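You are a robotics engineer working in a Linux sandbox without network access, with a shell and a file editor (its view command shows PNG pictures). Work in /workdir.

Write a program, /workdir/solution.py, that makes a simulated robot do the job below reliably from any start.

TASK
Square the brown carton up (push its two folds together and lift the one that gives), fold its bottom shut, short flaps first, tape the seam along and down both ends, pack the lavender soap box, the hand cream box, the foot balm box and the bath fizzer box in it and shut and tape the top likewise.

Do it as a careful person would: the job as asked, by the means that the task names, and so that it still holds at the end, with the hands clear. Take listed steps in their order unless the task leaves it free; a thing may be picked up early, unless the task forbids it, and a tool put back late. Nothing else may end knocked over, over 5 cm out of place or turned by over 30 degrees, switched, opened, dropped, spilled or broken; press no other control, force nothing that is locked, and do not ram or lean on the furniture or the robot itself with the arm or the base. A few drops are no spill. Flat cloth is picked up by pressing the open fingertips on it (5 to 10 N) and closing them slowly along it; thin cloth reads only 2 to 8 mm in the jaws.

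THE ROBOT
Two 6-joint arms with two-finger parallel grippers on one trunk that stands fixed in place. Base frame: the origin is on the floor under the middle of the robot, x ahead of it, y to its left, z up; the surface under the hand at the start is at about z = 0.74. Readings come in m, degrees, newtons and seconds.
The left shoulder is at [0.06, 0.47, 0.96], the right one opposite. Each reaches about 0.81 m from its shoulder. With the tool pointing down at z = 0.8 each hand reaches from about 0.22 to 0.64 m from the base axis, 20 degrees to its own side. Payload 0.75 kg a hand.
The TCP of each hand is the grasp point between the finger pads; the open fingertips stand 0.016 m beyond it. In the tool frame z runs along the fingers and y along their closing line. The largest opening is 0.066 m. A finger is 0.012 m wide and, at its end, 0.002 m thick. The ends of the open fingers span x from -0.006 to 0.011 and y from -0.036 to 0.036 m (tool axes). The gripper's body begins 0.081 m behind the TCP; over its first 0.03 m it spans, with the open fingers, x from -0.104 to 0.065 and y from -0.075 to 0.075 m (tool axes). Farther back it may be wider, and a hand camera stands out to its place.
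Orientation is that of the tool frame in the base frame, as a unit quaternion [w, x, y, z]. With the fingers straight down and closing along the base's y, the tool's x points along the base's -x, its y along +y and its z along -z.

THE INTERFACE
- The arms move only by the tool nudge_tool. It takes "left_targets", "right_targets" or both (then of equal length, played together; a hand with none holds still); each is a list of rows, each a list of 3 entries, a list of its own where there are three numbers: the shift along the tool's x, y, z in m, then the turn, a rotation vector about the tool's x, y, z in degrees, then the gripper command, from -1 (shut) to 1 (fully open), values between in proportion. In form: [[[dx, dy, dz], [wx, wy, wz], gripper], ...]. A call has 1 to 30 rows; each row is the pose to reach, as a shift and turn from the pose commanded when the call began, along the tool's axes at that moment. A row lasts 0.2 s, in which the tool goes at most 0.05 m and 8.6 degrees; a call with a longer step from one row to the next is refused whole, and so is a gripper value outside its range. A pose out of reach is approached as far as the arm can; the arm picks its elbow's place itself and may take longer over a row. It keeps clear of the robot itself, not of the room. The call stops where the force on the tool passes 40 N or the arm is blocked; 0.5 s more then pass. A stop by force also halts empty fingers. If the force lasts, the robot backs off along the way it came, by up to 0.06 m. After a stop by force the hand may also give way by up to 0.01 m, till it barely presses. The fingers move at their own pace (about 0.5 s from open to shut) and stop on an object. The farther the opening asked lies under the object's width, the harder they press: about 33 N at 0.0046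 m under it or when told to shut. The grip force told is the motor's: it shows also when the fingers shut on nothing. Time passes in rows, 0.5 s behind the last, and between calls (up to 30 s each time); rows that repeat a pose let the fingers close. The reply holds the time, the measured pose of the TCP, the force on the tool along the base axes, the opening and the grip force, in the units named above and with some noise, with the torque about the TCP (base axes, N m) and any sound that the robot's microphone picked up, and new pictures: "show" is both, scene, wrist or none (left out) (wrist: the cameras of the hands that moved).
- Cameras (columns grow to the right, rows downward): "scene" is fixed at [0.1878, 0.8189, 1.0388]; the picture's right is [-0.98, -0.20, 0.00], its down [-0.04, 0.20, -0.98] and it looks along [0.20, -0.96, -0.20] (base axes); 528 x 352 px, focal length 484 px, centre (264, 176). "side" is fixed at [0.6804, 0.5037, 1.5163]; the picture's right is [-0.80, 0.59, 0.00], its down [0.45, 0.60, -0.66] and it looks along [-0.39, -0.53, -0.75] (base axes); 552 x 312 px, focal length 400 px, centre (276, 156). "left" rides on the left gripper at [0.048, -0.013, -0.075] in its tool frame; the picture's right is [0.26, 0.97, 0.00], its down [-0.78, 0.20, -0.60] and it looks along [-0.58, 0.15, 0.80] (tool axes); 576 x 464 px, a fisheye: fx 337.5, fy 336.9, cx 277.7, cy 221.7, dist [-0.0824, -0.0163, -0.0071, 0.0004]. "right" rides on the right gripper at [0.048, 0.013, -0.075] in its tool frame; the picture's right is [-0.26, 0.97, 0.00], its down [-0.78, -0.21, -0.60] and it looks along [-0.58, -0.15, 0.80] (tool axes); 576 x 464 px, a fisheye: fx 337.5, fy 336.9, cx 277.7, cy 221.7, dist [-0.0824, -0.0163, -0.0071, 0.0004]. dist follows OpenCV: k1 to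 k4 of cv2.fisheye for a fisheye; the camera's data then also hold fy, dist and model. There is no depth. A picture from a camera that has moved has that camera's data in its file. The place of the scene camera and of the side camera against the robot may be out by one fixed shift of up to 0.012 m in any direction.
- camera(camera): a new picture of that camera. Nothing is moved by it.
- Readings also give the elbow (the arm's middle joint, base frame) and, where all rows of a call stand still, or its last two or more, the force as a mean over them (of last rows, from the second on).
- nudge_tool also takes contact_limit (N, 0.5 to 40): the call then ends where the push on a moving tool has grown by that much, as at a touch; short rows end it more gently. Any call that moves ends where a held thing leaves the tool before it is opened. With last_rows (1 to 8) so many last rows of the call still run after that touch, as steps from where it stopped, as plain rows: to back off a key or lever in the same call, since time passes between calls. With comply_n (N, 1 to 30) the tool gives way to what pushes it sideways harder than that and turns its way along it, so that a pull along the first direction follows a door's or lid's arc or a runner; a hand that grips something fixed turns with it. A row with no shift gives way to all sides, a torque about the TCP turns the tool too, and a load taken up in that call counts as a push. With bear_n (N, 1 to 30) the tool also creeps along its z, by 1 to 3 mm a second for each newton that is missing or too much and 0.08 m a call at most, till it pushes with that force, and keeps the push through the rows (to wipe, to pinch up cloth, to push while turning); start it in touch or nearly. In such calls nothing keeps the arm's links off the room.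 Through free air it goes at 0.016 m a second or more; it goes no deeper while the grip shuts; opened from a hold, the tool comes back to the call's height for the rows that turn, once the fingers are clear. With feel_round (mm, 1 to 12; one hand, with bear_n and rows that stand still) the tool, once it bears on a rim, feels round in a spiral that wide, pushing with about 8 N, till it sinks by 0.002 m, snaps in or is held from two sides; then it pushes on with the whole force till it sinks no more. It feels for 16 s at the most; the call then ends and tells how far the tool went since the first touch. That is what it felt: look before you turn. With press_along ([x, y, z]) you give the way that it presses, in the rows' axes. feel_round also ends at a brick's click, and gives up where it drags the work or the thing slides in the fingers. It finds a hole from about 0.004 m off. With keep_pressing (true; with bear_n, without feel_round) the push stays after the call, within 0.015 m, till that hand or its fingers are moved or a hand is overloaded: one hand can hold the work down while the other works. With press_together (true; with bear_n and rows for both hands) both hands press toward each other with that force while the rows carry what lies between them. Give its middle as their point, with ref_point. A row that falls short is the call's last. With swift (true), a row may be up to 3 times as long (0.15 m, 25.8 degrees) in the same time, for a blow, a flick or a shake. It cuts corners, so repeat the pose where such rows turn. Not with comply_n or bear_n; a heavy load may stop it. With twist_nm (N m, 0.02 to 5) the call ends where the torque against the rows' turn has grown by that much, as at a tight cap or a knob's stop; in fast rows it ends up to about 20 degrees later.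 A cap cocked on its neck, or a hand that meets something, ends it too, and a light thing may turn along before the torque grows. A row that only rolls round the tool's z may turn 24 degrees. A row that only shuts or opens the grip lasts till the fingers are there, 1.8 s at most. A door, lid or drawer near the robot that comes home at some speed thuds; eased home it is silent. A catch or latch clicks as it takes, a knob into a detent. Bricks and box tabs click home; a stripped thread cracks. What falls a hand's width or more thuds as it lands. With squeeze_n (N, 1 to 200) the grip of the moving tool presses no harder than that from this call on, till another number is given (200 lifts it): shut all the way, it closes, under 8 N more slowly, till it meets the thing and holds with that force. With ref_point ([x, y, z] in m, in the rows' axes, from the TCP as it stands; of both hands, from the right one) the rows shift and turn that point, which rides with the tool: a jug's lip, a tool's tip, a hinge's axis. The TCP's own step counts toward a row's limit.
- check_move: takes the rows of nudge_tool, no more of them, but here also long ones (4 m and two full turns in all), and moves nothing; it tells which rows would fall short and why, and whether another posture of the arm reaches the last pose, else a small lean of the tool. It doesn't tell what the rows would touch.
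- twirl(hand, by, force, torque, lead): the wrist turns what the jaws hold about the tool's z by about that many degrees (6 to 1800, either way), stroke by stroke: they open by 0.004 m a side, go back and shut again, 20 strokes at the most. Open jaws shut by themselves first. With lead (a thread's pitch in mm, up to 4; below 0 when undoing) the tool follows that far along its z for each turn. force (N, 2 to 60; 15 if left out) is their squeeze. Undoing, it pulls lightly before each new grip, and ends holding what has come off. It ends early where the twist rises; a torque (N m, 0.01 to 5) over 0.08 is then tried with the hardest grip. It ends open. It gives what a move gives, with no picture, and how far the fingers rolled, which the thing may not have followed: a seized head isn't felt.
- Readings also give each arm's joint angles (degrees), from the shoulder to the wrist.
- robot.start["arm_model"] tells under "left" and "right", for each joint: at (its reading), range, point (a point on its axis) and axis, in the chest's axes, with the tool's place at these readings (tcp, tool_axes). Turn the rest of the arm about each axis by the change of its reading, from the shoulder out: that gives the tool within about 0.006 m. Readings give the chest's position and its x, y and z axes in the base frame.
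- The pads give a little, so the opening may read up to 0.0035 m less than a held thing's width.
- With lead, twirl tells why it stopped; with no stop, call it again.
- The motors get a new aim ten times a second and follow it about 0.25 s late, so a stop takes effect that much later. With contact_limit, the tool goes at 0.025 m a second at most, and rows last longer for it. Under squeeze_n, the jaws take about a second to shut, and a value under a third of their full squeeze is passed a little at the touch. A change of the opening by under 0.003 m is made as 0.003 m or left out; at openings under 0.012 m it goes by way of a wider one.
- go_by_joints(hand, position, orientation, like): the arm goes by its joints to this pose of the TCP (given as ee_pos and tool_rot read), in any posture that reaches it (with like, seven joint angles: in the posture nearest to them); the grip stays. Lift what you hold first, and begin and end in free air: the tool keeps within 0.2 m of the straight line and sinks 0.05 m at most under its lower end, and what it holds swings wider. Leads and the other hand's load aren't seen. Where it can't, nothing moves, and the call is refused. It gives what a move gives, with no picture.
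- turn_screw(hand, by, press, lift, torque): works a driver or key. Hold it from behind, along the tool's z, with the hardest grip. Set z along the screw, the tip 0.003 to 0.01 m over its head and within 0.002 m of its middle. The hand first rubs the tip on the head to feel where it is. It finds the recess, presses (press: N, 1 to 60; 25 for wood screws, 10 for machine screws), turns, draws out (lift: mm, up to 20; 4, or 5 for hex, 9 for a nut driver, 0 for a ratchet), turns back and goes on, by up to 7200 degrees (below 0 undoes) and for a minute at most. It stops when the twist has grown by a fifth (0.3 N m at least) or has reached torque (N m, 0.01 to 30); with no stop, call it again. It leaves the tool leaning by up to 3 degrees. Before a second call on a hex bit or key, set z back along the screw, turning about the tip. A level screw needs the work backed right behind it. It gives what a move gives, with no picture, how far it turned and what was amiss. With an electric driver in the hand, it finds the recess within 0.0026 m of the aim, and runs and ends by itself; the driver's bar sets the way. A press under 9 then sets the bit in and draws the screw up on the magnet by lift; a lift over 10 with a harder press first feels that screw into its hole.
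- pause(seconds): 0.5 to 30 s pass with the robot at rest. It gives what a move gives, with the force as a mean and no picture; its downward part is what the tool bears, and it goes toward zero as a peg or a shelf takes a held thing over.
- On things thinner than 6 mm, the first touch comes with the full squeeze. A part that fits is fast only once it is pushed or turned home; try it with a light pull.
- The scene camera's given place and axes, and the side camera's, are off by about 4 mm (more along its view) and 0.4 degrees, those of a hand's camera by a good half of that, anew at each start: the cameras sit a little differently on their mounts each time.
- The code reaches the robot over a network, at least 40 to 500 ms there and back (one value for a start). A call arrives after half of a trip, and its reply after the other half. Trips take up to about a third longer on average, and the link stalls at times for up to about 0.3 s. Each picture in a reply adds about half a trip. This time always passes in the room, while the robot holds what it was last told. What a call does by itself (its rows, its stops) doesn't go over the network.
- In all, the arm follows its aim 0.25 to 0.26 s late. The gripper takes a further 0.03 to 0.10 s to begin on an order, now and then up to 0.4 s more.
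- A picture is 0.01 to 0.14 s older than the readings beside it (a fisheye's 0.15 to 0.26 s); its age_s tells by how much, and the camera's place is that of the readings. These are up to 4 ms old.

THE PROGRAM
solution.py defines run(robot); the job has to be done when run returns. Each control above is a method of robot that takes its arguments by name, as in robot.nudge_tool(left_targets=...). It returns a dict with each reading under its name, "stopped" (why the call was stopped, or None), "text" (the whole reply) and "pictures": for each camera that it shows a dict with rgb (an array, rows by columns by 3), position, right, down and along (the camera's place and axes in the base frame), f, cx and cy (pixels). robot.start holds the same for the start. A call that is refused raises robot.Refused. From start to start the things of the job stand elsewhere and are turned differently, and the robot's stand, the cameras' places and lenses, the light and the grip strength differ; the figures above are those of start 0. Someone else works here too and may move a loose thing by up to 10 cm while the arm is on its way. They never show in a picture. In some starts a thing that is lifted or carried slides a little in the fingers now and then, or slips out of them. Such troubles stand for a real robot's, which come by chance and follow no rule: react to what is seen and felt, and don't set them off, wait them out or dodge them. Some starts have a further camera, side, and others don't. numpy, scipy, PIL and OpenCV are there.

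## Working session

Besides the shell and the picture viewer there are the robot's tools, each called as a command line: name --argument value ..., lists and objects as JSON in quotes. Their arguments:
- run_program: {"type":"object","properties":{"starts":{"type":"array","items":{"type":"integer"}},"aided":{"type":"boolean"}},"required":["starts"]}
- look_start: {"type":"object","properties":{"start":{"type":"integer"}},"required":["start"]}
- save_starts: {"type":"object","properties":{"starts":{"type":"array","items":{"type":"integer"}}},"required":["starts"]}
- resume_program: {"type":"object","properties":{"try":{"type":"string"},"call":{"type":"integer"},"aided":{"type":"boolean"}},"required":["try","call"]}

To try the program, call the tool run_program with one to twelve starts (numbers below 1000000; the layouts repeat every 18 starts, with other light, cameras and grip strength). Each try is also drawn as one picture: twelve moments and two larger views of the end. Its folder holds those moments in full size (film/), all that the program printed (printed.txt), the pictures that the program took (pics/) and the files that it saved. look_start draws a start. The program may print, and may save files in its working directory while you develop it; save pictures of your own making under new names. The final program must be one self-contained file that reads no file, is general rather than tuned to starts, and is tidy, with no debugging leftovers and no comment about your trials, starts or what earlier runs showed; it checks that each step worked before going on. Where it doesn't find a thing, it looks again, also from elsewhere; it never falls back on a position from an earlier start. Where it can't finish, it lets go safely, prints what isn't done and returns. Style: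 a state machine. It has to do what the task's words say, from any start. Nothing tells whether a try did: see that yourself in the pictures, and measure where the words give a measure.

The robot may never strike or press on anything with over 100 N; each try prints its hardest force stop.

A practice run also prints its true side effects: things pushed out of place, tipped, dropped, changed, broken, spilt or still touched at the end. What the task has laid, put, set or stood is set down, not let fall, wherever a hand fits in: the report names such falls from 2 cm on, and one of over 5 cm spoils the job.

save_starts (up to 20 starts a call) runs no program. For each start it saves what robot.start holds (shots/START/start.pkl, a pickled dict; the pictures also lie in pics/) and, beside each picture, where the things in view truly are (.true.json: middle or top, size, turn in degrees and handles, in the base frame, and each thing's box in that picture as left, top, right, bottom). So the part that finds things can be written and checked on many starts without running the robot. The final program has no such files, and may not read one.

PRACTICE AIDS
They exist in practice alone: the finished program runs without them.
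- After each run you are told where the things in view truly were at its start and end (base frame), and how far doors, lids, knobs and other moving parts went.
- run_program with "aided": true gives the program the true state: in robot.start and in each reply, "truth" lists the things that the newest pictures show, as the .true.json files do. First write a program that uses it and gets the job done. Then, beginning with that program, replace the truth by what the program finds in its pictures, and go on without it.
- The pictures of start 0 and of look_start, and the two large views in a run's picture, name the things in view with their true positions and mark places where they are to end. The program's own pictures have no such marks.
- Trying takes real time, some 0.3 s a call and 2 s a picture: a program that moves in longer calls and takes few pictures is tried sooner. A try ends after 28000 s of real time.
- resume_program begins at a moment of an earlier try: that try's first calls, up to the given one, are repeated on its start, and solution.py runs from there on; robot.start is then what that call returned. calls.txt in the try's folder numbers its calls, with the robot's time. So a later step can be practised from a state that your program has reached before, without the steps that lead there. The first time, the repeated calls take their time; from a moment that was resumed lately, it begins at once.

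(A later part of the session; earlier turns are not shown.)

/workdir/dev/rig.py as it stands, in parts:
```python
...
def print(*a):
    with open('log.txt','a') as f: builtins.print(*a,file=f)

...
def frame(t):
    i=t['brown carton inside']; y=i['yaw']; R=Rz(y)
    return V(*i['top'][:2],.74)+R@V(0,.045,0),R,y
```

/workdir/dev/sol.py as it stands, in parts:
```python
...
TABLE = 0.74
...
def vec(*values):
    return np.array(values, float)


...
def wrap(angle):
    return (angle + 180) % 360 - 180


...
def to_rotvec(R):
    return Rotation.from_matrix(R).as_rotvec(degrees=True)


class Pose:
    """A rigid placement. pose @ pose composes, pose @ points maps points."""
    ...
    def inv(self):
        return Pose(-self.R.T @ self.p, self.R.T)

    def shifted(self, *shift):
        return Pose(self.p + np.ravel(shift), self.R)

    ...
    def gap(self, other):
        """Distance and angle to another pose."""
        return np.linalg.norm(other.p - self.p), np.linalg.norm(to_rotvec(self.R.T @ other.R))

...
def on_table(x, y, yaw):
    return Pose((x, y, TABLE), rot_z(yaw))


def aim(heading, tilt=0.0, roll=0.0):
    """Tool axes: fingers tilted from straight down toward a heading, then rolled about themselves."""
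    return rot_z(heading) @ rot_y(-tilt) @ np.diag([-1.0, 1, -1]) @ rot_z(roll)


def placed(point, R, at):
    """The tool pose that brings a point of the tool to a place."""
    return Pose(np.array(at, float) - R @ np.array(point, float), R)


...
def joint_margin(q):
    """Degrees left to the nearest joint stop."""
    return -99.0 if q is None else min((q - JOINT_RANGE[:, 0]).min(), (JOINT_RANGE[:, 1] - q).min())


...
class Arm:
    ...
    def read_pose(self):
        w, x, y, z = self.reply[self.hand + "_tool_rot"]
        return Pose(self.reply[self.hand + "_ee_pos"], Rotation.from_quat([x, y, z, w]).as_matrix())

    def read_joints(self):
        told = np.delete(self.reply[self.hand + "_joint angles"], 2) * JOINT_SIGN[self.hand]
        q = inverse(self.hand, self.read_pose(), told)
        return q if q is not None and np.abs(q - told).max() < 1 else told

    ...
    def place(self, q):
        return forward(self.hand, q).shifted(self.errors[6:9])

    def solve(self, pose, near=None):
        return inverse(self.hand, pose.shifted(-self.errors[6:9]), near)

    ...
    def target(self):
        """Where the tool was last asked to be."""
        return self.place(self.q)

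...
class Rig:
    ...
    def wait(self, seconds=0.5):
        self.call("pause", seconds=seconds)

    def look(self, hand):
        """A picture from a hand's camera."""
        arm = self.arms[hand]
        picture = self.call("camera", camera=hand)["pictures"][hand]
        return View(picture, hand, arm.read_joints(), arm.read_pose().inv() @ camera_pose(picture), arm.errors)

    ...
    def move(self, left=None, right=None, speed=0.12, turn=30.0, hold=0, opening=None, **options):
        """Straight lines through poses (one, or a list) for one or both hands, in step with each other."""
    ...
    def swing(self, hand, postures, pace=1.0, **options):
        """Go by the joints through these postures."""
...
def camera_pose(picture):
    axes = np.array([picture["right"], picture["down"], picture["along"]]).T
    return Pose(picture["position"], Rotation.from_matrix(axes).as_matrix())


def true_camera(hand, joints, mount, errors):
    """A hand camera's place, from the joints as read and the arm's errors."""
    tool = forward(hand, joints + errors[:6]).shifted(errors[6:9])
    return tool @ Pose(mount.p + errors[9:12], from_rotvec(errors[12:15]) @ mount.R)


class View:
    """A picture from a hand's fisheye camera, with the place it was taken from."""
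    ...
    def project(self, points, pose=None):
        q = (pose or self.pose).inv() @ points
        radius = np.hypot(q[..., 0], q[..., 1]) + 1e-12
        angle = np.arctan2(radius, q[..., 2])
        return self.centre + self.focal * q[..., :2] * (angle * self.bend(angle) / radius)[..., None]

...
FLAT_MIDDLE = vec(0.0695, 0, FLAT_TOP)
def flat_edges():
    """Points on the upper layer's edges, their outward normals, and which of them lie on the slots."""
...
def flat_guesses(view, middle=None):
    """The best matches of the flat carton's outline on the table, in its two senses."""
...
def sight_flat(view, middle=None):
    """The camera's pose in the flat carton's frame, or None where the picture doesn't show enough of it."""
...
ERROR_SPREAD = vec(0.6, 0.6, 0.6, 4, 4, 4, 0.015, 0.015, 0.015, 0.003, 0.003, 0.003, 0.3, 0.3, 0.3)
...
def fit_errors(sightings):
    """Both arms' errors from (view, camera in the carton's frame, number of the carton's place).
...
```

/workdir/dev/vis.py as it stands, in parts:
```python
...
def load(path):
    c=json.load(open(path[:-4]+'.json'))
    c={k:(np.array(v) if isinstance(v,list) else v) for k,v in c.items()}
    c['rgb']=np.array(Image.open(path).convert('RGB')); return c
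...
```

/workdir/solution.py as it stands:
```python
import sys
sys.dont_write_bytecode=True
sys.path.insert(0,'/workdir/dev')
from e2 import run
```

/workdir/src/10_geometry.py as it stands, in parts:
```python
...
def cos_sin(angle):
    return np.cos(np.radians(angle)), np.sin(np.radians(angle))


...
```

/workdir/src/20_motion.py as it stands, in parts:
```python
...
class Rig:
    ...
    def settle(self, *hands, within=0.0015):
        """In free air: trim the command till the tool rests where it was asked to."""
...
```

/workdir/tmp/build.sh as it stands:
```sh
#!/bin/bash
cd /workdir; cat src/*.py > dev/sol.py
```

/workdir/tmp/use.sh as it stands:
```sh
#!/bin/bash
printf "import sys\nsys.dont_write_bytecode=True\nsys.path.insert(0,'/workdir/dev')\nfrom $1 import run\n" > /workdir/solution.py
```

View /workdir/start0/pics/000_side.png

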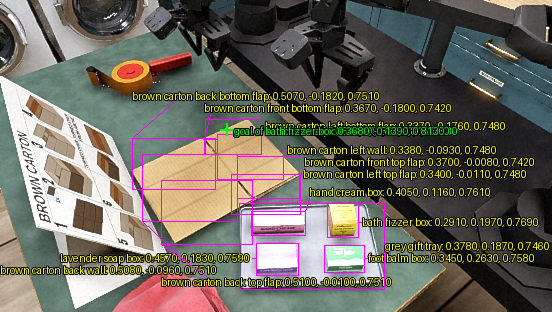

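View /workdir/start0/pics/000_scene.png

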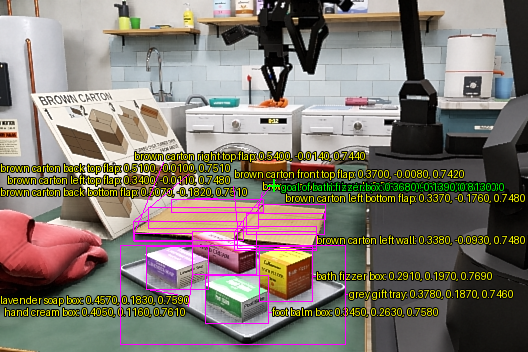

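View /workdir/start0/pics/000_right.png

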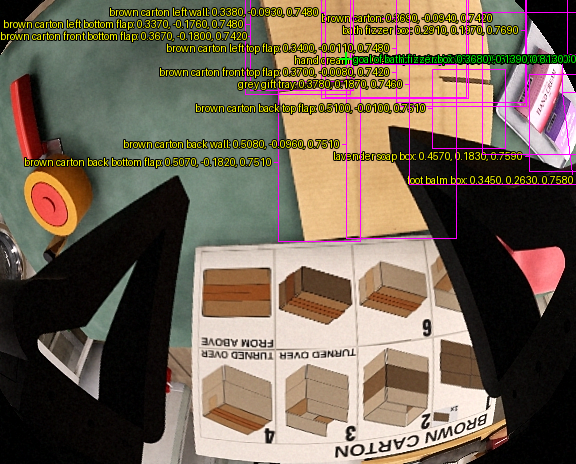

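```bash
cd /workdir && python3 -c "
import json
for t in json.load(open('shots/0/pics/000_side.true.json')): print(t)
" | cut -c1-420; cat tmp/summ.py; python3 tmp/summ.py | cut -c1-250
```

```text
time_s
things
import pickle,json,glob,numpy as np
for s in range(18):
    d=pickle.load(open(f'shots/{s}/start.pkl','rb'))
    th={}
    for f in glob.glob(f'shots/{s}/pics/*.true.json'):
        for t in json.load(open(f))['things']: th[t['name']]=t
    print('==',s,[k for k in ('scene','side','left','right') if k in d['pictures']], d['left_ee_pos'],d['right_ee_pos'],d['chest position'], 'scene',d['pictures']['scene']['position'],d['pictures']['scene']['f'],d['pictures']['scene']['rgb'].shape, 'side' in d['pictures'] and d['pictures']['side']['position'])
    for n,t in th.items():
        if 'size' in t and 'centre' in t: print('   ',n,t['centre'],t['size'],t['yaw'])
        elif 'wall' in n: print('   ',n,t['centre'],t['pivot'],t['now'])
        elif 'inside' in n: print('   ',t)
== 0 ['scene', 'side', 'left', 'right'] [0.274, 0.0928, 1.0551] [0.3703, -0.1914, 0.9998] [-0.0, -0.0002, 0.9599] scene [0.1878 0.8189 1.0388] 483.6 (352, 528, 3) [0.6804 0.5037 1.5163]
    brown carton [0.369, -0.094, 0.742] [0.2, 0.101, 0.004] -1.0
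    lavender soap box [0.457, 0.183, 0.759] [0.082, 0.054, 0.03] 146.0
    {'name': 'brown carton inside', 'top': [0.368, -0.139, 0.813], 'size': [0.188, 0.128], 'yaw': -1.0}
    hand cream box [0.405, 0.116, 0.761] [0.115, 0.036, 0.034] 146.0
    foot balm box [0.345, 0.263, 0.758] [0.072, 0.044, 0.028] 146.0
    bath fizzer box [0.291, 0.197, 0.769] [0.052, 0.052, 0.05] 146.0
    brown carton left wall [0.338, -0.093, 0.748] [0.408, -0.095, 0.749] 2.0
    brown carton back wall [0.508, -0.096, 0.751] [0.608, -0.098, 0.749] 178.0
    grey gift tray [0.378, 0.187, 0.746] [0.29, 0.19, 0.012] 146.0
== 1 ['scene', 'side', 'left', 'right'] [0.3265, 0.2608, 1.0693] [0.3507, -0.0305, 0.9799] [-0.0003, -0.0001, 0.9599] scene [0.1073 0.8877 1.0498] 483.6 (352, 528, 3) [ 0.1895 -0.6371  1.3997]
    brown carton [0.446, -0.038, 0.742] [0.2, 0.101, 0.004] -105.0
    lavender soap box [0.355, 0.338, 0.759] [0.082, 0.054, 0.03] -62.0
    {'name': 'brown carton inside', 'top': [0.403, -0.027, 0.813], 'size': [0.188, 0.128], 'yaw': -105.0}
    hand cream box [0.432, 0.373, 0.761] [0.115, 0.036, 0.034] -62.0
    foot balm box [0.416, 0.214, 0.758] [0.072, 0.044, 0.028] -62.0
    bath fizzer box [0.494, 0.247, 0.769] [0.052, 0.052, 0.05] -62.0
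    brown carton left wall [0.454, -0.009, 0.748] [0.436, -0.077, 0.749] 2.0
    brown carton back wall [0.41, -0.174, 0.751] [0.385, -0.27, 0.749] 178.0
    brown carton right wall [0.402, -0.203, 0.744] [0.42, -0.135, 0.743] 2.0
== 2 ['scene', 'side', 'left', 'right'] [0.3435, 0.0787, 0.9793] [0.4373, -0.387, 1.0366] [0.0001, -0.0, 0.9601] scene [ 0.2052 -0.9762  1.1703] 452.4 (352, 528, 3) [-0.1166  0.2747  1.6463]
    brown carton [0.293, -0.215, 0.742] [0.2, 0.101, 0.004] -79.0
    lavender soap box [0.372, 0.223, 0.759] [0.082, 0.054, 0.03] -113.0
    {'name': 'brown carton inside', 'top': [0.249, -0.224, 0.813], 'size': [0.188, 0.128], 'yaw': -79.0}
    hand cream box [0.448, 0.184, 0.761] [0.115, 0.036, 0.034] -113.0
    foot balm box [0.314, 0.097, 0.758] [0.072, 0.044, 0.028] -113.0
    bath fizzer box [0.389, 0.057, 0.769] [0.052, 0.052, 0.05] -113.0
    grey gift tray [0.382, 0.145, 0.746] [0.29, 0.19, 0.012] -113.0
    brown carton back wall [0.32, -0.353, 0.751] [0.339, -0.451, 0.749] 178.0
    brown carton right wall [0.326, -0.382, 0.744] [0.312, -0.313, 0.743] 2.0
    carton leaflet [0.677, -0.307, 0.873] [0.42, 0.193, 0.265] -89.0
    tape gun [0.38, -0.595, 0.769] [0.307, 0.125, 0.058] 16.0
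== 3 ['scene', 'side', 'left', 'right'] [0.2698, 0.1043, 1.0603] [0.3287, -0.1278, 0.9967] [0.0, -0.0, 0.96] scene [-0.5075  0.6499  1.3323] 483.6 (352, 528, 3) [ 0.1394 -0.4547  1.6119]
    lavender soap box [0.347, 0.253, 0.759] [0.082, 0.054, 0.03] -85.0
    {'name': 'brown carton inside', 'top': [0.427, -0.112, 0.813], 'size': [0.188, 0.128], 'yaw': -103.0}
    hand cream box [0.432, 0.255, 0.761] [0.115, 0.036, 0.034] -85.0
    foot balm box [0.355, 0.115, 0.758] [0.072, 0.044, 0.028] -85.0
    bath fizzer box [0.44, 0.115, 0.769] [0.052, 0.052, 0.05] -85.0
    brown carton left wall [0.477, -0.092, 0.748] [0.461, -0.16, 0.749] 2.0
    brown carton back wall [0.439, -0.258, 0.751] [0.417, -0.356, 0.749] 178.0
    grey gift tray [0.393, 0.189, 0.746] [0.29, 0.19, 0.012] -85.0
== 4 ['scene', 'side', 'left', 'right'] [0.3803, 0.2454, 1.0052] [0.3384, -0.099, 1.0376] [-0.0001, 0.0001, 0.9599] scene [0.539  0.0529 1.7443] 362.0 (352, 528, 3) [-0.1366  0.4582  1.321 ]
    brown carton [0.417, -0.106, 0.742] [0.2, 0.101, 0.004] -78.0
    lavender soap box [0.43, 0.198, 0.759] [0.082, 0.054, 0.03] 6.0
    {'name': 'brown carton inside', 'top': [0.373, -0.116, 0.813], 'size': [0.188, 0.128], 'yaw': -78.0}
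    hand cream box [0.427, 0.283, 0.761] [0.115, 0.036, 0.034] 6.0
    foot balm box [0.567, 0.207, 0.758] [0.072, 0.044, 0.028] 6.0
    bath fizzer box [0.566, 0.293, 0.769] [0.052, 0.052, 0.05] 6.0
    grey gift tray [0.493, 0.245, 0.746] [0.29, 0.19, 0.012] 6.0
    brown carton left wall [0.41, -0.077, 0.748] [0.425, -0.145, 0.749] 2.0
    brown carton back wall [0.447, -0.243, 0.751] [0.468, -0.341, 0.749] 178.0
== 5 ['scene', 'side', 'left', 'right'] [0.3504, 0.0373, 1.0287] [0.3542, -0.2718, 0.992] [0.0, 0.0, 0.9598] scene [0.2742 0.6537 1.1115] 483.6 (352, 528, 3) [ 0.1529 -0.8385  1.3321]
    brown carton [0.452, -0.243, 0.742] [0.2, 0.101, 0.004] -113.0
    lavender soap box [0.405, 0.017, 0.759] [0.082, 0.054, 0.03] 37.0
    {'name': 'brown carton inside', 'top': [0.411, -0.225, 0.813], 'size': [0.188, 0.128], 'yaw': -113.0}
    hand cream box [0.359, 0.089, 0.761] [0.115, 0.036, 0.034] 37.0
    foot balm box [0.518, 0.096, 0.758] [0.072, 0.044, 0.028] 37.0
    bath fizzer box [0.474, 0.169, 0.769] [0.052, 0.052, 0.05] 37.0
    brown carton back wall [0.398, -0.371, 0.751] [0.359, -0.463, 0.749] 178.0
    brown carton left wall [0.464, -0.215, 0.748] [0.437, -0.279, 0.749] 2.0
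    brown carton right wall [0.386, -0.399, 0.744] [0.413, -0.335, 0.743] 2.0
    grey gift tray [0.435, 0.09, 0.746] [0.29, 0.19, 0.012] 37.0
== 6 ['scene', 'side', 'left', 'right'] [0.3586, 0.2151, 1.0599] [0.2716, -0.0964, 1.0728] [-0.0, -0.0002, 0.96] scene [ 0.2456 -0.8943  1.044 ] 468.4 (352, 528, 3) [-0.1746  0.4732  1.418 ]
    brown carton [0.36, -0.14, 0.742] [0.2, 0.101, 0.004] -118.0
    lavender soap box [0.466, 0.273, 0.759] [0.082, 0.054, 0.03] 172.0
    {'name': 'brown carton inside', 'top': [0.321, -0.119, 0.813], 'size': [0.188, 0.128], 'yaw': -118.0}
    hand cream box [0.449, 0.189, 0.761] [0.115, 0.036, 0.034] 172.0
    foot balm box [0.33, 0.296, 0.758] [0.072, 0.044, 0.028] 172.0
    bath fizzer box [0.311, 0.213, 0.769] [0.052, 0.052, 0.05] 172.0
    grey gift tray [0.393, 0.242, 0.746] [0.29, 0.19, 0.012] 172.0
    brown carton left wall [0.374, -0.114, 0.748] [0.341, -0.176, 0.749] 2.0
    brown carton back wall [0.293, -0.263, 0.751] [0.245, -0.351, 0.749] 178.0
    brown carton right wall [0.279, -0.29, 0.744] [0.312, -0.228, 0.743] 2.0
== 7 ['scene', 'side', 'left', 'right'] [0.329, 0.1276, 1.0376] [0.3381, -0.099, 1.0301] [-0.0001, 0.0001, 0.96] scene [0.0755 1.115  1.3261] 483.6 (352, 528, 3) [ 0.8143 -0.6078  1.426 ]
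    brown carton [0.406, -0.129, 0.742] [0.2, 0.101, 0.004] -107.0
    lavender soap box [0.333, 0.227, 0.759] [0.082, 0.054, 0.03] -19.0
    {'name': 'brown carton inside', 'top': [0.363, -0.116, 0.813], 'size': [0.188, 0.128], 'yaw': -107.0}
    hand cream box [0.366, 0.306, 0.761] [0.115, 0.036, 0.034] -19.0
    foot balm box [0.462, 0.178, 0.758] [0.072, 0.044, 0.028] -19.0
    bath fizzer box [0.497, 0.256, 0.769] [0.052, 0.052, 0.05] -19.0
    brown carton left wall [0.415, -0.1, 0.748] [0.394, -0.167, 0.749] 2.0
    grey gift tray [0.41, 0.243, 0.746] [0.29, 0.19, 0.012] -19.0
    brown carton back wall [0.364, -0.263, 0.751] [0.335, -0.358, 0.749] 178.0
    carton leaflet [0.727, -0.153, 0.873] [0.42, 0.193, 0.265] -99.0
== 8 ['scene', 'side', 'left', 'right'] [0.2808, 0.0681, 1.0652] [0.3574, -0.2153, 0.9868] [0.0, -0.0001, 0.9599] scene [-0.0542 -1.1289  1.2678] 483.6 (352, 528, 3) [ 0.3975 -0.637   1.5805]
    lavender soap box [0.605, 0.171, 0.759] [0.082, 0.054, 0.03] 156.0
    {'name': 'brown carton inside', 'top': [0.463, -0.235, 0.813], 'size': [0.188, 0.128], 'yaw': -73.0}
    hand cream box [0.565, 0.095, 0.761] [0.115, 0.036, 0.034] 156.0
    foot balm box [0.48, 0.231, 0.758] [0.072, 0.044, 0.028] 156.0
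    bath fizzer box [0.439, 0.156, 0.769] [0.052, 0.052, 0.05] 156.0
    brown carton left wall [0.497, -0.194, 0.748] [0.518, -0.261, 0.749] 2.0
    brown carton back wall [0.547, -0.356, 0.751] [0.576, -0.452, 0.749] 178.0
    brown carton right wall [0.556, -0.385, 0.744] [0.535, -0.318, 0.743] 2.0
    grey gift tray [0.526, 0.161, 0.746] [0.29, 0.19, 0.012] 156.0
== 9 ['scene', 'side', 'left', 'right'] [0.3515, 0.0218, 0.9958] [0.3538, -0.3417, 0.985] [-0.0001, 0.0001, 0.9598] scene [ 0.0938 -0.2856  1.704 ] 368.1 (352, 528, 3) [0.4076 0.592  1.3703]
    brown carton [0.348, -0.218, 0.742] [0.2, 0.101, 0.004] -80.0
    lavender soap box [0.432, 0.017, 0.759] [0.082, 0.054, 0.03] 102.0
    {'name': 'brown carton inside', 'top': [0.304, -0.225, 0.813], 'size': [0.188, 0.128], 'yaw': -80.0}
    hand cream box [0.348, 0.005, 0.761] [0.115, 0.036, 0.034] 102.0
    foot balm box [0.408, 0.153, 0.758] [0.072, 0.044, 0.028] 102.0
    bath fizzer box [0.323, 0.142, 0.769] [0.052, 0.052, 0.05] 102.0
    brown carton back wall [0.371, -0.356, 0.751] [0.388, -0.454, 0.749] 178.0
    grey gift tray [0.379, 0.075, 0.746] [0.29, 0.19, 0.012] 102.0
    brown carton left wall [0.343, -0.188, 0.748] [0.355, -0.257, 0.749] 2.0
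    tape gun [0.451, -0.531, 0.769] [0.307, 0.125, 0.058] 6.0
== 10 ['scene', 'side', 'left', 'right'] [0.3926, 0.1399, 0.9727] [0.3612, -0.2089, 1.0175] [0.0001, 0.0001, 0.96] scene [ 0.0856 -0.0576  1.682 ] 398.3 (352, 528, 3) [ 0.0159 -0.7134  1.3212]
    brown carton [0.361, -0.142, 0.742] [0.2, 0.101, 0.004] -75.0
    lavender soap box [0.398, 0.065, 0.759] [0.082, 0.054, 0.03] 14.0
    {'name': 'brown carton inside', 'top': [0.318, -0.154, 0.813], 'size': [0.188, 0.128], 'yaw': -75.0}
    hand cream box [0.382, 0.149, 0.761] [0.115, 0.036, 0.034] 14.0
    foot balm box [0.533, 0.095, 0.758] [0.072, 0.044, 0.028] 14.0
    bath fizzer box [0.519, 0.179, 0.769] [0.052, 0.052, 0.05] 14.0
    grey gift tray [0.454, 0.121, 0.746] [0.29, 0.19, 0.012] 14.0
    brown carton back wall [0.398, -0.277, 0.751] [0.425, -0.374, 0.749] 178.0
    brown carton left wall [0.353, -0.113, 0.748] [0.372, -0.181, 0.749] 2.0
== 11 ['scene', 'side', 'left', 'right'] [0.37, 0.1939, 1.0204] [0.3372, -0.1011, 0.9885] [-0.0001, 0.0, 0.9601] scene [ 0.3763 -0.887   1.1491] 483.6 (352, 528, 3) [ 0.0683 -1.1057  2.1203]
    lavender soap box [0.397, 0.185, 0.759] [0.082, 0.054, 0.03] 29.0
    {'name': 'brown carton inside', 'top': [0.465, -0.063, 0.813], 'size': [0.188, 0.128], 'yaw': -143.0}
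    hand cream box [0.361, 0.263, 0.761] [0.115, 0.036, 0.034] 29.0
    foot balm box [0.52, 0.247, 0.758] [0.072, 0.044, 0.028] 29.0
    bath fizzer box [0.486, 0.326, 0.769] [0.052, 0.052, 0.05] 29.0
    brown carton back wall [0.38, -0.182, 0.751] [0.3, -0.242, 0.749] 178.0
    brown carton right wall [0.356, -0.2, 0.744] [0.412, -0.158, 0.743] 2.0
    grey gift tray [0.437, 0.253, 0.746] [0.29, 0.19, 0.012] 29.0
    brown carton left wall [0.516, -0.08, 0.748] [0.46, -0.122, 0.749] 2.0
== 12 ['scene', 'side', 'left', 'right'] [0.3249, 0.1376, 0.9931] [0.3211, -0.1468, 1.056] [0.0001, -0.0001, 0.9599] scene [-0.2964 -0.5216  1.2677] 408.7 (352, 528, 3) [0.2158 1.0152 1.5238]
    brown carton [0.438, -0.116, 0.742] [0.2, 0.101, 0.004] -71.0
    lavender soap box [0.349, 0.136, 0.759] [0.082, 0.054, 0.03] 19.0
    {'name': 'brown carton inside', 'top': [0.396, -0.13, 0.813], 'size': [0.188, 0.128], 'yaw': -71.0}
    hand cream box [0.327, 0.218, 0.761] [0.115, 0.036, 0.034] 19.0
    foot balm box [0.481, 0.176, 0.758] [0.072, 0.044, 0.028] 19.0
    bath fizzer box [0.461, 0.259, 0.769] [0.052, 0.052, 0.05] 19.0
    grey gift tray [0.4, 0.196, 0.746] [0.29, 0.19, 0.012] 19.0
    brown carton left wall [0.429, -0.087, 0.748] [0.451, -0.153, 0.749] 2.0
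    brown carton back wall [0.484, -0.248, 0.751] [0.516, -0.343, 0.749] 178.0
== 13 ['scene', 'side', 'left', 'right'] [0.332, 0.1199, 1.0418] [0.3055, -0.1768, 1.0727] [0.0, 0.0, 0.9601] scene [ 0.5239 -0.2325  1.7195] 314.7 (352, 528, 3) [-0.0326  0.3211  1.5477]
    brown carton [0.417, -0.182, 0.742] [0.2, 0.101, 0.004] -105.0
    lavender soap box [0.458, 0.134, 0.759] [0.082, 0.054, 0.03] 140.0
    {'name': 'brown carton inside', 'top': [0.374, -0.17, 0.813], 'size': [0.188, 0.128], 'yaw': -105.0}
    hand cream box [0.399, 0.072, 0.761] [0.115, 0.036, 0.034] 140.0
    foot balm box [0.355, 0.226, 0.758] [0.072, 0.044, 0.028] 140.0
    bath fizzer box [0.294, 0.166, 0.769] [0.052, 0.052, 0.05] 140.0
    grey gift tray [0.38, 0.146, 0.746] [0.29, 0.19, 0.012] 140.0
    brown carton left wall [0.425, -0.153, 0.748] [0.406, -0.221, 0.749] 2.0
    brown carton back wall [0.38, -0.317, 0.751] [0.354, -0.414, 0.749] 178.0
    carton leaflet [0.665, -0.189, 0.873] [0.42, 0.193, 0.265] -90.0
== 14 ['scene', 'side', 'left', 'right'] [0.3947, 0.1343, 0.9658] [0.3491, -0.2291, 1.077] [0.0001, 0.0002, 0.96] scene [ 0.0787 -0.183   1.7571] 437.7 (352, 528, 3) [ 0.057  -0.8024  1.374 ]
    brown carton [0.365, -0.209, 0.742] [0.2, 0.101, 0.004] -107.0
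    lavender soap box [0.522, 0.079, 0.759] [0.082, 0.054, 0.03] 95.0
    {'name': 'brown carton inside', 'top': [0.323, -0.196, 0.813], 'size': [0.188, 0.128], 'yaw': -107.0}
    hand cream box [0.437, 0.078, 0.761] [0.115, 0.036, 0.034] 95.0
    foot balm box [0.516, 0.217, 0.758] [0.072, 0.044, 0.028] 95.0
    bath fizzer box [0.431, 0.218, 0.769] [0.052, 0.052, 0.05] 95.0
    grey gift tray [0.477, 0.144, 0.746] [0.29, 0.19, 0.012] 95.0
    brown carton left wall [0.374, -0.18, 0.748] [0.354, -0.247, 0.749] 2.0
    brown carton back wall [0.325, -0.343, 0.751] [0.297, -0.439, 0.749] 178.0
== 15 ['scene', 'side', 'left', 'right'] [0.3462, 0.2333, 1.0351] [0.278, -0.0756, 1.0651] [-0.0001, -0.0, 0.9601] scene [ 0.0234 -1.117   1.1607] 483.6 (352, 528, 3) [-0.1303  0.5635  1.8999]
    brown carton [0.405, -0.103, 0.742] [0.2, 0.101, 0.004] -85.0
    lavender soap box [0.518, 0.241, 0.759] [0.082, 0.054, 0.03] 88.0
    {'name': 'brown carton inside', 'top': [0.361, -0.107, 0.813], 'size': [0.188, 0.128], 'yaw': -85.0}
    hand cream box [0.433, 0.25, 0.761] [0.115, 0.036, 0.034] 88.0
    foot balm box [0.528, 0.378, 0.758] [0.072, 0.044, 0.028] 88.0
    bath fizzer box [0.444, 0.39, 0.769] [0.052, 0.052, 0.05] 88.0
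    grey gift tray [0.481, 0.31, 0.746] [0.29, 0.19, 0.012] 88.0
    brown carton left wall [0.403, -0.073, 0.748] [0.409, -0.143, 0.749] 2.0
    brown carton back wall [0.418, -0.243, 0.751] [0.427, -0.342, 0.749] 178.0
    brown carton right wall [0.421, -0.273, 0.744] [0.414, -0.203, 0.743] 2.0
== 16 ['scene', 'side', 'left', 'right'] [0.3284, 0.1289, 1.0459] [0.3123, -0.165, 1.0424] [-0.0002, -0.0001, 0.9601] scene [-0.2376 -1.4656  1.5489] 483.6 (352, 528, 3) [ 0.1672 -0.8297  1.3473]
    brown carton [0.377, -0.169, 0.742] [0.2, 0.101, 0.004] -87.0
    lavender soap box [0.367, 0.251, 0.759] [0.082, 0.054, 0.03] -112.0
    {'name': 'brown carton inside', 'top': [0.333, -0.171, 0.813], 'size': [0.188, 0.128], 'yaw': -87.0}
    hand cream box [0.443, 0.213, 0.761] [0.115, 0.036, 0.034] -112.0
    foot balm box [0.31, 0.125, 0.758] [0.072, 0.044, 0.028] -112.0
    bath fizzer box [0.385, 0.086, 0.769] [0.052, 0.052, 0.05] -112.0
    brown carton left wall [0.376, -0.139, 0.748] [0.379, -0.209, 0.749] 2.0
    grey gift tray [0.378, 0.173, 0.746] [0.29, 0.19, 0.012] -112.0
    brown carton back wall [0.384, -0.309, 0.751] [0.389, -0.409, 0.749] 178.0
    brown carton right wall [0.386, -0.339, 0.744] [0.382, -0.269, 0.743] 2.0
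== 17 ['scene', 'side', 'left', 'right'] [0.3334, 0.1158, 0.9996] [0.3533, -0.2224, 1.0593] [-0.0, -0.0, 0.96] scene [ 0.1048 -0.0931  1.722 ] 483.6 (352, 528, 3) [ 0.0399 -0.7553  1.3686]
    brown carton [0.427, -0.169, 0.742] [0.2, 0.101, 0.004] -118.0
    lavender soap box [0.462, 0.116, 0.759] [0.082, 0.054, 0.03] 159.0
    {'name': 'brown carton inside', 'top': [0.388, -0.148, 0.813], 'size': [0.188, 0.128], 'yaw': -118.0}
    hand cream box [0.426, 0.039, 0.761] [0.115, 0.036, 0.034] 159.0
    foot balm box [0.336, 0.171, 0.758] [0.072, 0.044, 0.028] 159.0
    bath fizzer box [0.297, 0.095, 0.769] [0.052, 0.052, 0.05] 159.0
    grey gift tray [0.384, 0.104, 0.746] [0.29, 0.19, 0.012] 159.0
    brown carton back wall [0.361, -0.292, 0.751] [0.313, -0.38, 0.749] 178.0
    brown carton right wall [0.346, -0.318, 0.744] [0.38, -0.257, 0.743] 2.0
    brown carton left wall [0.442, -0.142, 0.748] [0.408, -0.204, 0.749] 2.0
```

```bash
cd /workdir && cat > dev/lab.py <<'EOF'
"""dev harness: call counting, truth log, snapshots for resume_program"""
import pickle, builtins, os, time
import numpy as np
import sol
from sol import *
from PIL import Image
np.set_printoptions(precision=3,suppress=True,linewidth=170)
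def log(*a):
    with open('log.txt','a') as f: builtins.print(*a,file=f)
class Tap:
    def __init__(s,robot):
        s._r=robot; s.start=robot.start; s.Refused=robot.Refused; s.n=0; s.truth={}; s.fresh=set(); s.last=robot.start; s.verbose=True
        s.take(robot.start)
    def take(s,r):
        if r.get('pictures') and 'truth' in r:
            s.truth.update({t['name']:t for t in r['truth']}); s.fresh={t['name'] for t in r['truth']}
        if 'right_ee_pos' in r: s.last=r
    def __getattr__(s,name):
        f=getattr(s._r,name)
        def g(**kw):
            s.n+=1
            try: r=f(**kw)
            except s.Refused as e:
                log('   REFUSED',s.n,name,e); raise
            s.take(r)
            if name!='camera':
                extra=[l for l in r['text'].split('\n') if l.strip() and not l.startswith(('time','left_','right_','chest','left joints allow','right joints allow','stops so far'))]
                if extra and s.verbose: log('   !',s.n,' | '.join(extra)[:330])
            return r
        return g
def key(r): return '/workdir/snaps/%.1f_%s.pkl'%(r['time'],'_'.join('%.3f'%x for x in list(r['right_ee_pos'])+list(r['left_ee_pos'])))
def snap(job,label):
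    tap=job.robot; job.wait(0.5); job.robot=None
    for a in job.arms.values(): a.reply={k:v for k,v in a.reply.items() if k not in('pictures','truth')}
    pickle.dump((job,label,tap.n,tap.truth),open(key(tap.last),'wb')); job.robot=tap
    log('SNAP',label,'call',tap.n,'t',tap.last['time'])
def begin(robot):
    tap=Tap(robot); sol.print=lambda *a:log('>>',*a)
    if robot.start.get('time',0)>0:
        job,label,tap.n,tr=pickle.load(open(key(robot.start),'rb')); tap.truth={**tr,**tap.truth}; job.robot=tap
        log('resumed',label,tap.n); return job,label
    return Job(tap),None
def st(job,tag=''):
    log('#%d t=%.1f %s'%(job.robot.n,job.robot.last['time'],tag),*['%s e%s %.1f° F%s w%.1f'%(h[0],np.round((a.pose.p-a.target.p)*1e3,1),a.pose.gap(a.target)[1],np.round(a.force,1),a.width*1e3) for h,a in job.arms.items()])
def pic(job,cam,name=None):
    p=job.robot.camera(camera=cam)['pictures'][cam]
    Image.fromarray(p['rgb']).save('v_%03d_%s.png'%(job.robot.n,name or cam)); return p
def carton(job,cams=('side',),tag=''):
    fr=set(); tap=job.robot
    for c in cams: pic(job,c,c+('_'+tag if tag else '')); fr|=tap.fresh
    t=tap.truth; c=t.get('brown carton',{})
    log('   carton#%d'%tap.n,tag,'' if 'brown carton' in fr else 'STALE',c.get('centre'),c.get('yaw'),c.get('tilt'),' '.join('%s=%d'%(''.join(w[0] for w in n.split()[2:]),t[n]['now']) for n in sorted(fr) if 'now' in t[n]))
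def keep(view,name):
    Image.fromarray(view.rgb).save('v_%s.png'%name); pickle.dump(view,open('v_%s.pkl'%name,'wb'))
def true_flat(job):
    i=job.robot.truth['brown carton inside']
    return on_table(*i['top'][:2],i['yaw'])@Pose((0,.045,0))
def steps(job,state,until=None):
    """run the state machine with a snapshot before each state"""
    first=True
    while state is not None and state!=until:
        if not first: snap(job,state)
        first=False; t0=time.process_time()
        state=job.step(state); log('   cpu %.1f'%(time.process_time()-t0))
    if state is not None: snap(job,state)
    return state
EOF
cat > src/50_views.py <<'EOF'


# Points that bound a hand, in its tool frame.
HAND_OUTLINE = np.array([(x, y, z) for x, ys, z in (
    (0.003, (-0.037, 0.037), 0.016), (-0.025, (-0.058, 0.058), -0.05), (0.032, (-0.058, 0.058), -0.05),
    (-0.017, (-0.075, 0.075), -0.08), (0.026, (-0.075, 0.075), -0.08), (0.065, (-0.03, 0.03), -0.065),
    (-0.104, (-0.035, 0.035), -0.083), (-0.104, (-0.035, 0.035), -0.125), (0.035, (-0.04, 0.04), -0.2),
    (-0.035, (-0.04, 0.04), -0.2)) for y in ys])


def in_free_air(arm, q, floor=TABLE + 0.09):
    """Whether the hand is well above the low things, in front of the leaflet and clear of the robot's stand."""
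    x, y, z = (arm.place(q) @ HAND_OUTLINE).T
    across = y if arm.hand == "right" else -y
    return (joint_margin(q) > 8 and z.min() > floor and (x - 0.5 * (z - 0.83)).max() < 0.56
            and not np.any((x < 0.21) & (z < 0.92)) and x.min() > 0.1 and across.max() < 0.22)


def free_between(arm, a, b):
    return all(in_free_air(arm, a + (b - a) * t) for t in np.linspace(0, 1, 12)[1:])


def viewing_postures(arm, view, flat, count, rng):
    """Postures, drawn at random, from which the hand's camera sees most of the flat carton."""
    edges, found = flat @ flat_edges()[0][::6], []
    for _ in range(60 * count):
        R = aim(rng.uniform(-180, 180), rng.uniform(0, 80), rng.uniform(-180, 180))
        sight = R @ view.mount.R[:, 2]
        if sight[2] > -0.6:
            continue
        pose = placed(view.mount.p, R, flat @ FLAT_MIDDLE - sight * rng.uniform(0.2, 0.34) + rng.uniform(-0.03, 0.03, 3))
        q = arm.solve(pose)
        if q is None or q[2] < 35 or not 20 < q[4] < 112 or abs(q[3]) > 85 or not in_free_air(arm, q):
            continue
        column, row = view.project(edges, pose @ view.mount).T
        if map_coordinates(view.clear, [row, column], order=0).mean() > 0.62:
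            found.append(q)
            if len(found) == count:
                break
    return found


def telling_tour(arm, view, postures, count):
    """Those of the postures that tell most about the arm's errors, in an order that can be travelled."""
    def slopes(q):
        exact = true_camera(arm.hand, q, view.mount, np.zeros(15))
        off = [true_camera(arm.hand, q, view.mount, e) @ exact.inv() for e in 0.01 * np.diag(ERROR_SPREAD)]
        middle = exact @ vec(0, 0, 0.27)
        return 100 * np.array([np.r_[(o @ middle - middle) / 0.0008, to_rotvec(o.R) / 0.2] for o in off])

    gains = [s @ s.T for s in map(slopes, postures)]
    known, last, tour = np.eye(15), arm.q, []
    for _ in range(count):
        worth = [np.linalg.slogdet(known + g)[1] - np.abs(q - last).max() / 300 for g, q in zip(gains, postures)]
        best = next((i for i in np.argsort(worth)[::-1] if free_between(arm, last, postures[i])), None)
        if best is None:
            break
        known, last = known + gains.pop(best), postures.pop(best)
        tour.append(last)
    return tour


def fit_with_shove(sightings):
    """Fit the errors; where they don't fit, allow for the carton having been moved once between two sightings."""
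    fit = fit_errors([(view, camera, 0) for view, camera in sightings])
    if np.sort(fit[2])[-2] > 8 or fit[2][-1] > 8:
        seen = [true_camera(v.hand, v.joints, v.mount, np.zeros(15)) @ camera.inv() for v, camera in sightings]
        jumps = [np.linalg.norm(a @ FLAT_MIDDLE - b @ FLAT_MIDDLE) + 0.1 * np.radians(abs(wrap(a.yaw - b.yaw)))
                 for a, b in zip(seen, seen[1:])]
        for cut in np.argsort(jumps)[::-1][:4]:
            other = fit_errors([(view, camera, int(i > cut)) for i, (view, camera) in enumerate(sightings)])
            if np.minimum(other[2], 20).sum() < 0.75 * np.minimum(fit[2], 20).sum():
                fit = other
    errors, places, misfit = fit
    return errors, places[max(places)], misfit
EOF
cat > src/80_job.py <<'EOF'


# ----------------------------------------------------------------- the job

OTHER = {"left": "right", "right": "left"}
PARKED = {"left": Pose((0.30, 0.42, 1.06), aim(0)), "right": Pose((0.30, -0.45, 1.06), aim(0))}


class Job(Rig):
    """The state machine. Each state is a method that returns the name of the next one."""

    def __init__(self, robot):
        super().__init__(robot)
        self.flat = None

    def step(self, state):
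        print(state.replace("_", " "))
        return getattr(self, state)()

    def calibrate(self):
        """Look at the flat carton from many postures to learn how far the motors' readings are out."""
        rng, sightings = np.random.default_rng(0), []
        self.move(left=PARKED["left"], right=Pose((0.27, -0.2, 1.07), aim(0, -15)), speed=0.2)
        view = self.look("right")
        self.flat = flat_guesses(view)[0]
        for hand in ("right", "left"):
            arm = self.arms[hand]
            if hand == "left":
                view = self.look("left")
            for q in telling_tour(arm, view, viewing_postures(arm, view, self.flat, 70, rng), 9):
                self.swing(hand, [q, q, q])
                view = self.look(hand)
                camera = sight_flat(view, self.flat @ FLAT_MIDDLE)
                if camera is not None:
                    sightings.append((view, camera))
            self.swing(hand, [arm.solve(arm.target.shifted(0, 0, 0.0), arm.q), arm.solve(PARKED[hand])])
        errors, self.flat, misfit = fit_with_shove(sightings)
        print(len(sightings), np.round(misfit, 1))
        for hand, arm in self.arms.items():
            arm.q = arm.q + errors[hand][:6] - arm.errors[:6]
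            arm.errors = errors[hand]
        return "square"
EOF
cat > dev/e3.py <<'EOF'
from lab import *
def run(robot):
    job,label=begin(robot)
    steps(job,'calibrate','square')
    t=true_flat(job); log('flat',job.flat.p,job.flat.yaw,'true',t.p,t.yaw)
    for h,a in job.arms.items(): log(h,a.errors*np.r_[[1]*6,[1e3]*6,[1]*3])
    st(job)
EOF
tmp/build.sh; tmp/use.sh e3; cat > tmp/t2.py <<'EOF'
import sys,pickle,time; sys.path.insert(0,'/workdir/dev')
from sol import *
np.set_printoptions(precision=0,suppress=True,linewidth=170)
class R: pass
for s,fl in ((1,(.446,-.038,-105)),(8,(.506,-.222,-73)),(2,(.293,-.215,-79))):
    r=R(); r.start=pickle.load(open(f'/workdir/shots/{s}/start.pkl','rb')); j=Job(r)
    for h,a in j.arms.items():
        p=r.start['pictures'][h]; v=View(p,h,a.read_joints(),a.read_pose().inv()@camera_pose(p),a.errors)
        a.q=a.solve(PARKED[h] if h=='left' else Pose((0.27, -0.2, 1.07), aim(0, -15))); t0=time.time()
        P=viewing_postures(a,v,on_table(*fl),70,np.random.default_rng(0)); n=len(P); t1=time.time()
        T=telling_tour(a,v,P,9); print(s,h,n,len(T),t1-t0,time.time()-t1,in_free_air(a,a.q), free_between(a,T[-1],a.solve(PARKED[h])))
        if s==8: print(np.array(T))
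EOF
python3 tmp/t2.py
```

```text
1 left 70 9 0.07282471656799316 0.10507535934448242 True True
1 right 70 9 0.0356440544128418 0.10580015182495117 True True
8 left 2 1 0.12165045738220215 0.003756284713745117 True True
[[-55.  57.  52. -60.  30. -26.]]
8 right 70 9 0.04007220268249512 0.1045675277709961 True True
[[  32.   28.   77.   -3.   87.   40.]
 [  49.   45.   72.  -57.   82. -129.]
 [   1.    8.  111.    9.   34. -138.]
 [ -22.   17.  124.   74.   80.    1.]
 [  43.   -4.  127.  -58.   55.  -31.]
 [  58.   45.   84.  -76.   80. -113.]
 [   3.   29.   72.    7.   78. -118.]
 [ -23.   24.  110.   71.   85.   24.]
 [  41.   47.   47.   -8.  104.   50.]]
2 left 18 9 0.13190817832946777 0.03142952919006348 True True
2 right 70 9 0.04156970977783203 0.10509490966796875 True True
```

run_program --starts '[1]' --aided true

```text
start 1: the program ran to its end; ended at 136 s after 51 calls; force stops 0; side effects: none; picture: runs/007_start1/film.png
truly, at the start (base frame, m): brown carton middle [0.446, -0.038, 0.742], turned -105.0 degrees; lavender soap box middle [0.355, 0.338, 0.759], turned -62.0 degrees; brown carton inside top [0.403, -0.027, 0.813], turned -105.0 degrees; hand cream box middle [0.432, 0.373, 0.761], turned -62.0 degrees; foot balm box middle [0.416, 0.214, 0.758], turned -62.0 degrees; bath fizzer box middle [0.494, 0.247, 0.769], turned -62.0 degrees; brown carton left bottom flap middle [0.374, 0.012, 0.748], turned to 0.0 degrees (shut 90.0, open 0.0); brown carton front bottom flap middle [0.362, -0.016, 0.742], turned to 0.0 degrees (shut 90.0, open 0.0); brown carton left wall middle [0.454, -0.009, 0.748], turned to 2.0 degrees (shut 90.0, open 0.0); brown carton back bottom flap middle [0.327, -0.152, 0.751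], turned to 0.0 degrees (shut 90.0, open 0.0); brown carton back wall middle [0.41, -0.174, 0.751], turned to 178.0 degrees (shut 90.0, open 0.0); brown carton right bottom flap middle [0.323, -0.182, 0.744], turned to -0.0 degrees (shut 90.0, open 0.0); brown carton left top flap middle [0.533, -0.03, 0.748], turned to 0.0 degrees (shut 90.0, open 0.0); brown carton front top flap middle [0.529, -0.06, 0.742], turned to 0.0 degrees (shut 90.0, open 0.0); brown carton right wall middle [0.402, -0.203, 0.744], turned to 2.0 degrees (shut 90.0, open 0.0); brown carton back top flap middle [0.494, -0.196, 0.751], turned to 0.0 degrees (shut 90.0, open 0.0)
truly, at the end (base frame, m): brown carton middle [0.446, -0.038, 0.742], turned -105.0 degrees; lavender soap box middle [0.355, 0.338, 0.759], turned -62.0 degrees; brown carton inside top [0.403, -0.027, 0.813], turned -105.0 degrees; hand cream box middle [0.432, 0.373, 0.761], turned -62.0 degrees; foot balm box middle [0.416, 0.214, 0.758], turned -62.0 degrees; bath fizzer box middle [0.494, 0.247, 0.769], turned -62.0 degrees; tape gun middle [0.47, -0.43, 0.769], turned 0.0 degrees; grey gift tray middle [0.422, 0.297, 0.746], turned -62.0 degrees; brown carton right wall middle [0.402, -0.203, 0.744], turned to 2.0 degrees (shut 90.0, open 0.0); brown carton right bottom flap middle [0.323, -0.182, 0.744], turned to -0.0 degrees (shut 90.0, open 0.0); brown carton right top flap middle [0.482, -0.224, 0.744], turned to -0.0 degrees (shut 90.0, open 0.0); brown carton back wall middle [0.41, -0.174, 0.751], turned to 178.0 degrees (shut 90.0, open 0.0); brown carton back bottom flap middle [0.327, -0.152, 0.751], turned to 0.0 degrees (shut 90.0, open 0.0); brown carton back top flap middle [0.494, -0.196,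 0.751], turned to 0.0 degrees (shut 90.0, open 0.0)
truly, parts that move: brown carton left bottom flap turns from 90 (shut) to 0 (open) degrees: 0 at the start, 0 to 0 on the way, 0 at the end; brown carton front bottom flap turns from 90 (shut) to 0 (open) degrees: 0 at the start, 0 to 0 on the way, 0 at the end; brown carton left wall turns from 90 (shut) to 0 (open) degrees: 2 at the start, 2 to 2 on the way, 2 at the end; brown carton back bottom flap turns from 90 (shut) to 0 (open) degrees: 0 at the start, 0 to 0 on the way, 0 at the end; brown carton back wall turns from 90 (shut) to 0 (open) degrees: 178 at the start, 178 to 178 on the way, 178 at the end; brown carton right bottom flap turns from 90 (shut) to 0 (open) degrees: -0 at the start, -0 to -0 on the way, -0 at the end; brown carton left top flap turns from 90 (shut) to 0 (open) degrees: 0 at the start, 0 to 0 on the way, 0 at the end; brown carton front top flap turns from 90 (shut) to 0 (open) degrees: 0 at the start, 0 to 0 on the way, 0 at the end
```

```bash
cd /workdir && cat runs/007_start1/log.txt; tail -3 runs/007_start1/calls.txt | cut -c1-200
```

```text
>> calibrate
>> 17 [1.  5.  1.2 1.5 2.1 0.7 1.7 1.5 3.  2.  3.3 0.7 1.3 1.5 2.4 1.  5.2]
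   cpu 3.8
SNAP square call 51 t 135.8
flat [ 0.443 -0.047  0.74 ] -105.17645801876374 true [ 0.446 -0.039  0.74 ] -105.00000000000001
left [-0.176 -0.402 -0.109 -2.501  2.238 -1.826 13.984 -0.05  -2.033 -0.194  0.788 -1.322  0.311 -0.054 -0.017]
right [  0.811   0.245  -0.079  -4.196  -3.78   -2.649 -16.882  -1.29    1.988   1.699   0.263  -4.179  -0.174   0.004  -0.02 ]
#51 t=135.8  l e[ 1.8 -2.6 -1.1] 0.6° F[ 3.5 -0.3  0.4] w66.0 r e[-3.3 -1.1 -2.6] 0.8° F[ 0.5  0.2 -0.4] w66.0
49 129.1 s camera
50 134.0 s nudge_tool
51 135.8 s pause
```

```bash
cd /workdir && cat > dev/e4.py <<'EOF'
from lab import *
def run(robot):
    s,label=begin(robot); F=s.flat; y=F.yaw
    RL=aim(y,35); RR=aim(y+180,25)
    tip=vec(.010,0,.016)   # lowest corner
    L=lambda x,z:placed(tip,RL,F@vec(x,0,z)); Rr=lambda x,z:placed(tip,RR,F@vec(x,0,z))
    loc=lambda a:np.round(F.inv()@(a.pose@tip)*1e3,1)
    def S(tag): st(s,tag); log('    tips',loc(s.left),loc(s.right))
    s.move(left=L(-.125,.15),right=Rr(.27,.15),speed=.15)
    s.move(left=L(-.125,.02),right=Rr(.27,.02)); s.settle('left','right'); S('above')
    for z in (.01,.005,.0,-.003):
        s.move(left=L(-.125,z),right=Rr(.27,z),speed=.02,hold=1); S('down %.3f'%z)
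    s.move(left=L(-.108,-.001),right=Rr(.252,-.001),speed=.02,hold=1); S('at folds')
    pic(s,'left'); pic(s,'right')
    s.move(left=L(-.102,-.001),right=Rr(.240,.0),speed=.02,hold=1); S('pushed')
    carton(s,('scene',))
    for th in (10,20,35,50,70,90):
        c,sn=cos_sin(th)
        s.move(right=Rr(.1+.14*c+.002,.14*sn-.012*min(1,th/20)),speed=.04); S('th %d'%th)
        carton(s,('scene',))
    snap(s,'up')
    s.move(right=Rr(.2,.15),speed=.04); S(''); carton(s,('scene',))
    s.move(left=L(-.14,.02),speed=.04); S(''); carton(s,('scene',))
    s.wait(10); carton(s,('scene',))
EOF
tmp/use.sh e4
```

```text
(no output)
```

resume_program --try "007_start1" --call 51 --aided true

```text
start 1: the program crashed; ended at 136 s after 0 calls; force stops 0; side effects: none; picture: runs/008_start1/film.png
truly, at the start (base frame, m): brown carton middle [0.446, -0.038, 0.742], turned -105.0 degrees; lavender soap box middle [0.355, 0.338, 0.759], turned -62.0 degrees; brown carton inside top [0.403, -0.027, 0.813], turned -105.0 degrees; hand cream box middle [0.432, 0.373, 0.761], turned -62.0 degrees; foot balm box middle [0.416, 0.214, 0.758], turned -62.0 degrees; bath fizzer box middle [0.494, 0.247, 0.769], turned -62.0 degrees; brown carton left bottom flap middle [0.374, 0.012, 0.748], turned to 0.0 degrees (shut 90.0, open 0.0); brown carton front bottom flap middle [0.362, -0.016, 0.742], turned to 0.0 degrees (shut 90.0, open 0.0); brown carton left wall middle [0.454, -0.009, 0.748], turned to 2.0 degrees (shut 90.0, open 0.0); brown carton back bottom flap middle [0.327, -0.152, 0.751], turned to 0.0 degrees (shut 90.0, open 0.0); brown carton back wall middle [0.41, -0.174, 0.751], turned to 178.0 degrees (shut 90.0, open 0.0); brown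 carton right bottom flap middle [0.323, -0.182, 0.744], turned to -0.0 degrees (shut 90.0, open 0.0); brown carton left top flap middle [0.533, -0.03, 0.748], turned to 0.0 degrees (shut 90.0, open 0.0); brown carton front top flap middle [0.529, -0.06, 0.742], turned to 0.0 degrees (shut 90.0, open 0.0); brown carton right wall middle [0.402, -0.203, 0.744], turned to 2.0 degrees (shut 90.0, open 0.0); brown carton back top flap middle [0.494, -0.196, 0.751], turned to 0.0 degrees (shut 90.0, open 0.0)
truly, at the end (base frame, m): brown carton middle [0.446, -0.038, 0.742], turned -105.0 degrees; lavender soap box middle [0.355, 0.338, 0.759], turned -62.0 degrees; brown carton inside top [0.403, -0.027, 0.813], turned -105.0 degrees; hand cream box middle [0.432, 0.373, 0.761], turned -62.0 degrees; foot balm box middle [0.416, 0.214, 0.758], turned -62.0 degrees; bath fizzer box middle [0.494, 0.247, 0.769], turned -62.0 degrees; tape gun middle [0.47, -0.43, 0.769], turned 0.0 degrees; grey gift tray middle [0.422, 0.297, 0.746], turned -62.0 degrees; brown carton right wall middle [0.402, -0.203, 0.744], turned to 2.0 degrees (shut 90.0, open 0.0); brown carton right bottom flap middle [0.323, -0.182, 0.744], turned to -0.0 degrees (shut 90.0, open 0.0); brown carton right top flap middle [0.482, -0.224, 0.744], turned to -0.0 degrees (shut 90.0, open 0.0); brown carton back wall middle [0.41, -0.174, 0.751], turned to 178.0 degrees (shut 90.0, open 0.0); brown carton back bottom flap middle [0.327, -0.152, 0.751], turned to 0.0 degrees (shut 90.0, open 0.0); brown carton back top flap middle [0.494, -0.196, 0.751], turned to 0.0 degrees (shut 90.0, open 0.0)
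truly, parts that move: brown carton left bottom flap turns from 90 (shut) to 0 (open) degrees: 0 at the start, 0 to 0 on the way, 0 at the end; brown carton front bottom flap turns from 90 (shut) to 0 (open) degrees: 0 at the start, 0 to 0 on the way, 0 at the end; brown carton left wall turns from 90 (shut) to 0 (open) degrees: 2 at the start, 2 to 2 on the way, 2 at the end; brown carton back bottom flap turns from 90 (shut) to 0 (open) degrees: 0 at the start, 0 to 0 on the way, 0 at the end; brown carton back wall turns from 90 (shut) to 0 (open) degrees: 178 at the start, 178 to 178 on the way, 178 at the end; brown carton right bottom flap turns from 90 (shut) to 0 (open) degrees: -0 at the start, -0 to -0 on the way, -0 at the end; brown carton left top flap turns from 90 (shut) to 0 (open) degrees: 0 at the start, 0 to 0 on the way, 0 at the end; brown carton front top flap turns from 90 (shut) to 0 (open) degrees: 0 at the start, 0 to 0 on the way, 0 at the end
Traceback (most recent call last):
  File "/workdir/dev/e4.py", line 3, in run
    s,label=begin(robot); F=s.flat; y=F.yaw
            ~~~~~^^^^^^^
  File "/workdir/dev/lab.py", line 40, in begin
    job,label,tap.n,tr=pickle.load(open(key(robot.start),'rb')); tap.truth={**tr,**tap.truth}; job.robot=tap
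                                   ~~~~^^^^^^^^^^^^^^^^^^^^^^^
FileNotFoundError: [Errno 2] No such file or directory: '/workdir/snaps/135.8_0.297_-0.451_1.057_0.302_0.417_1.059.pkl'
```

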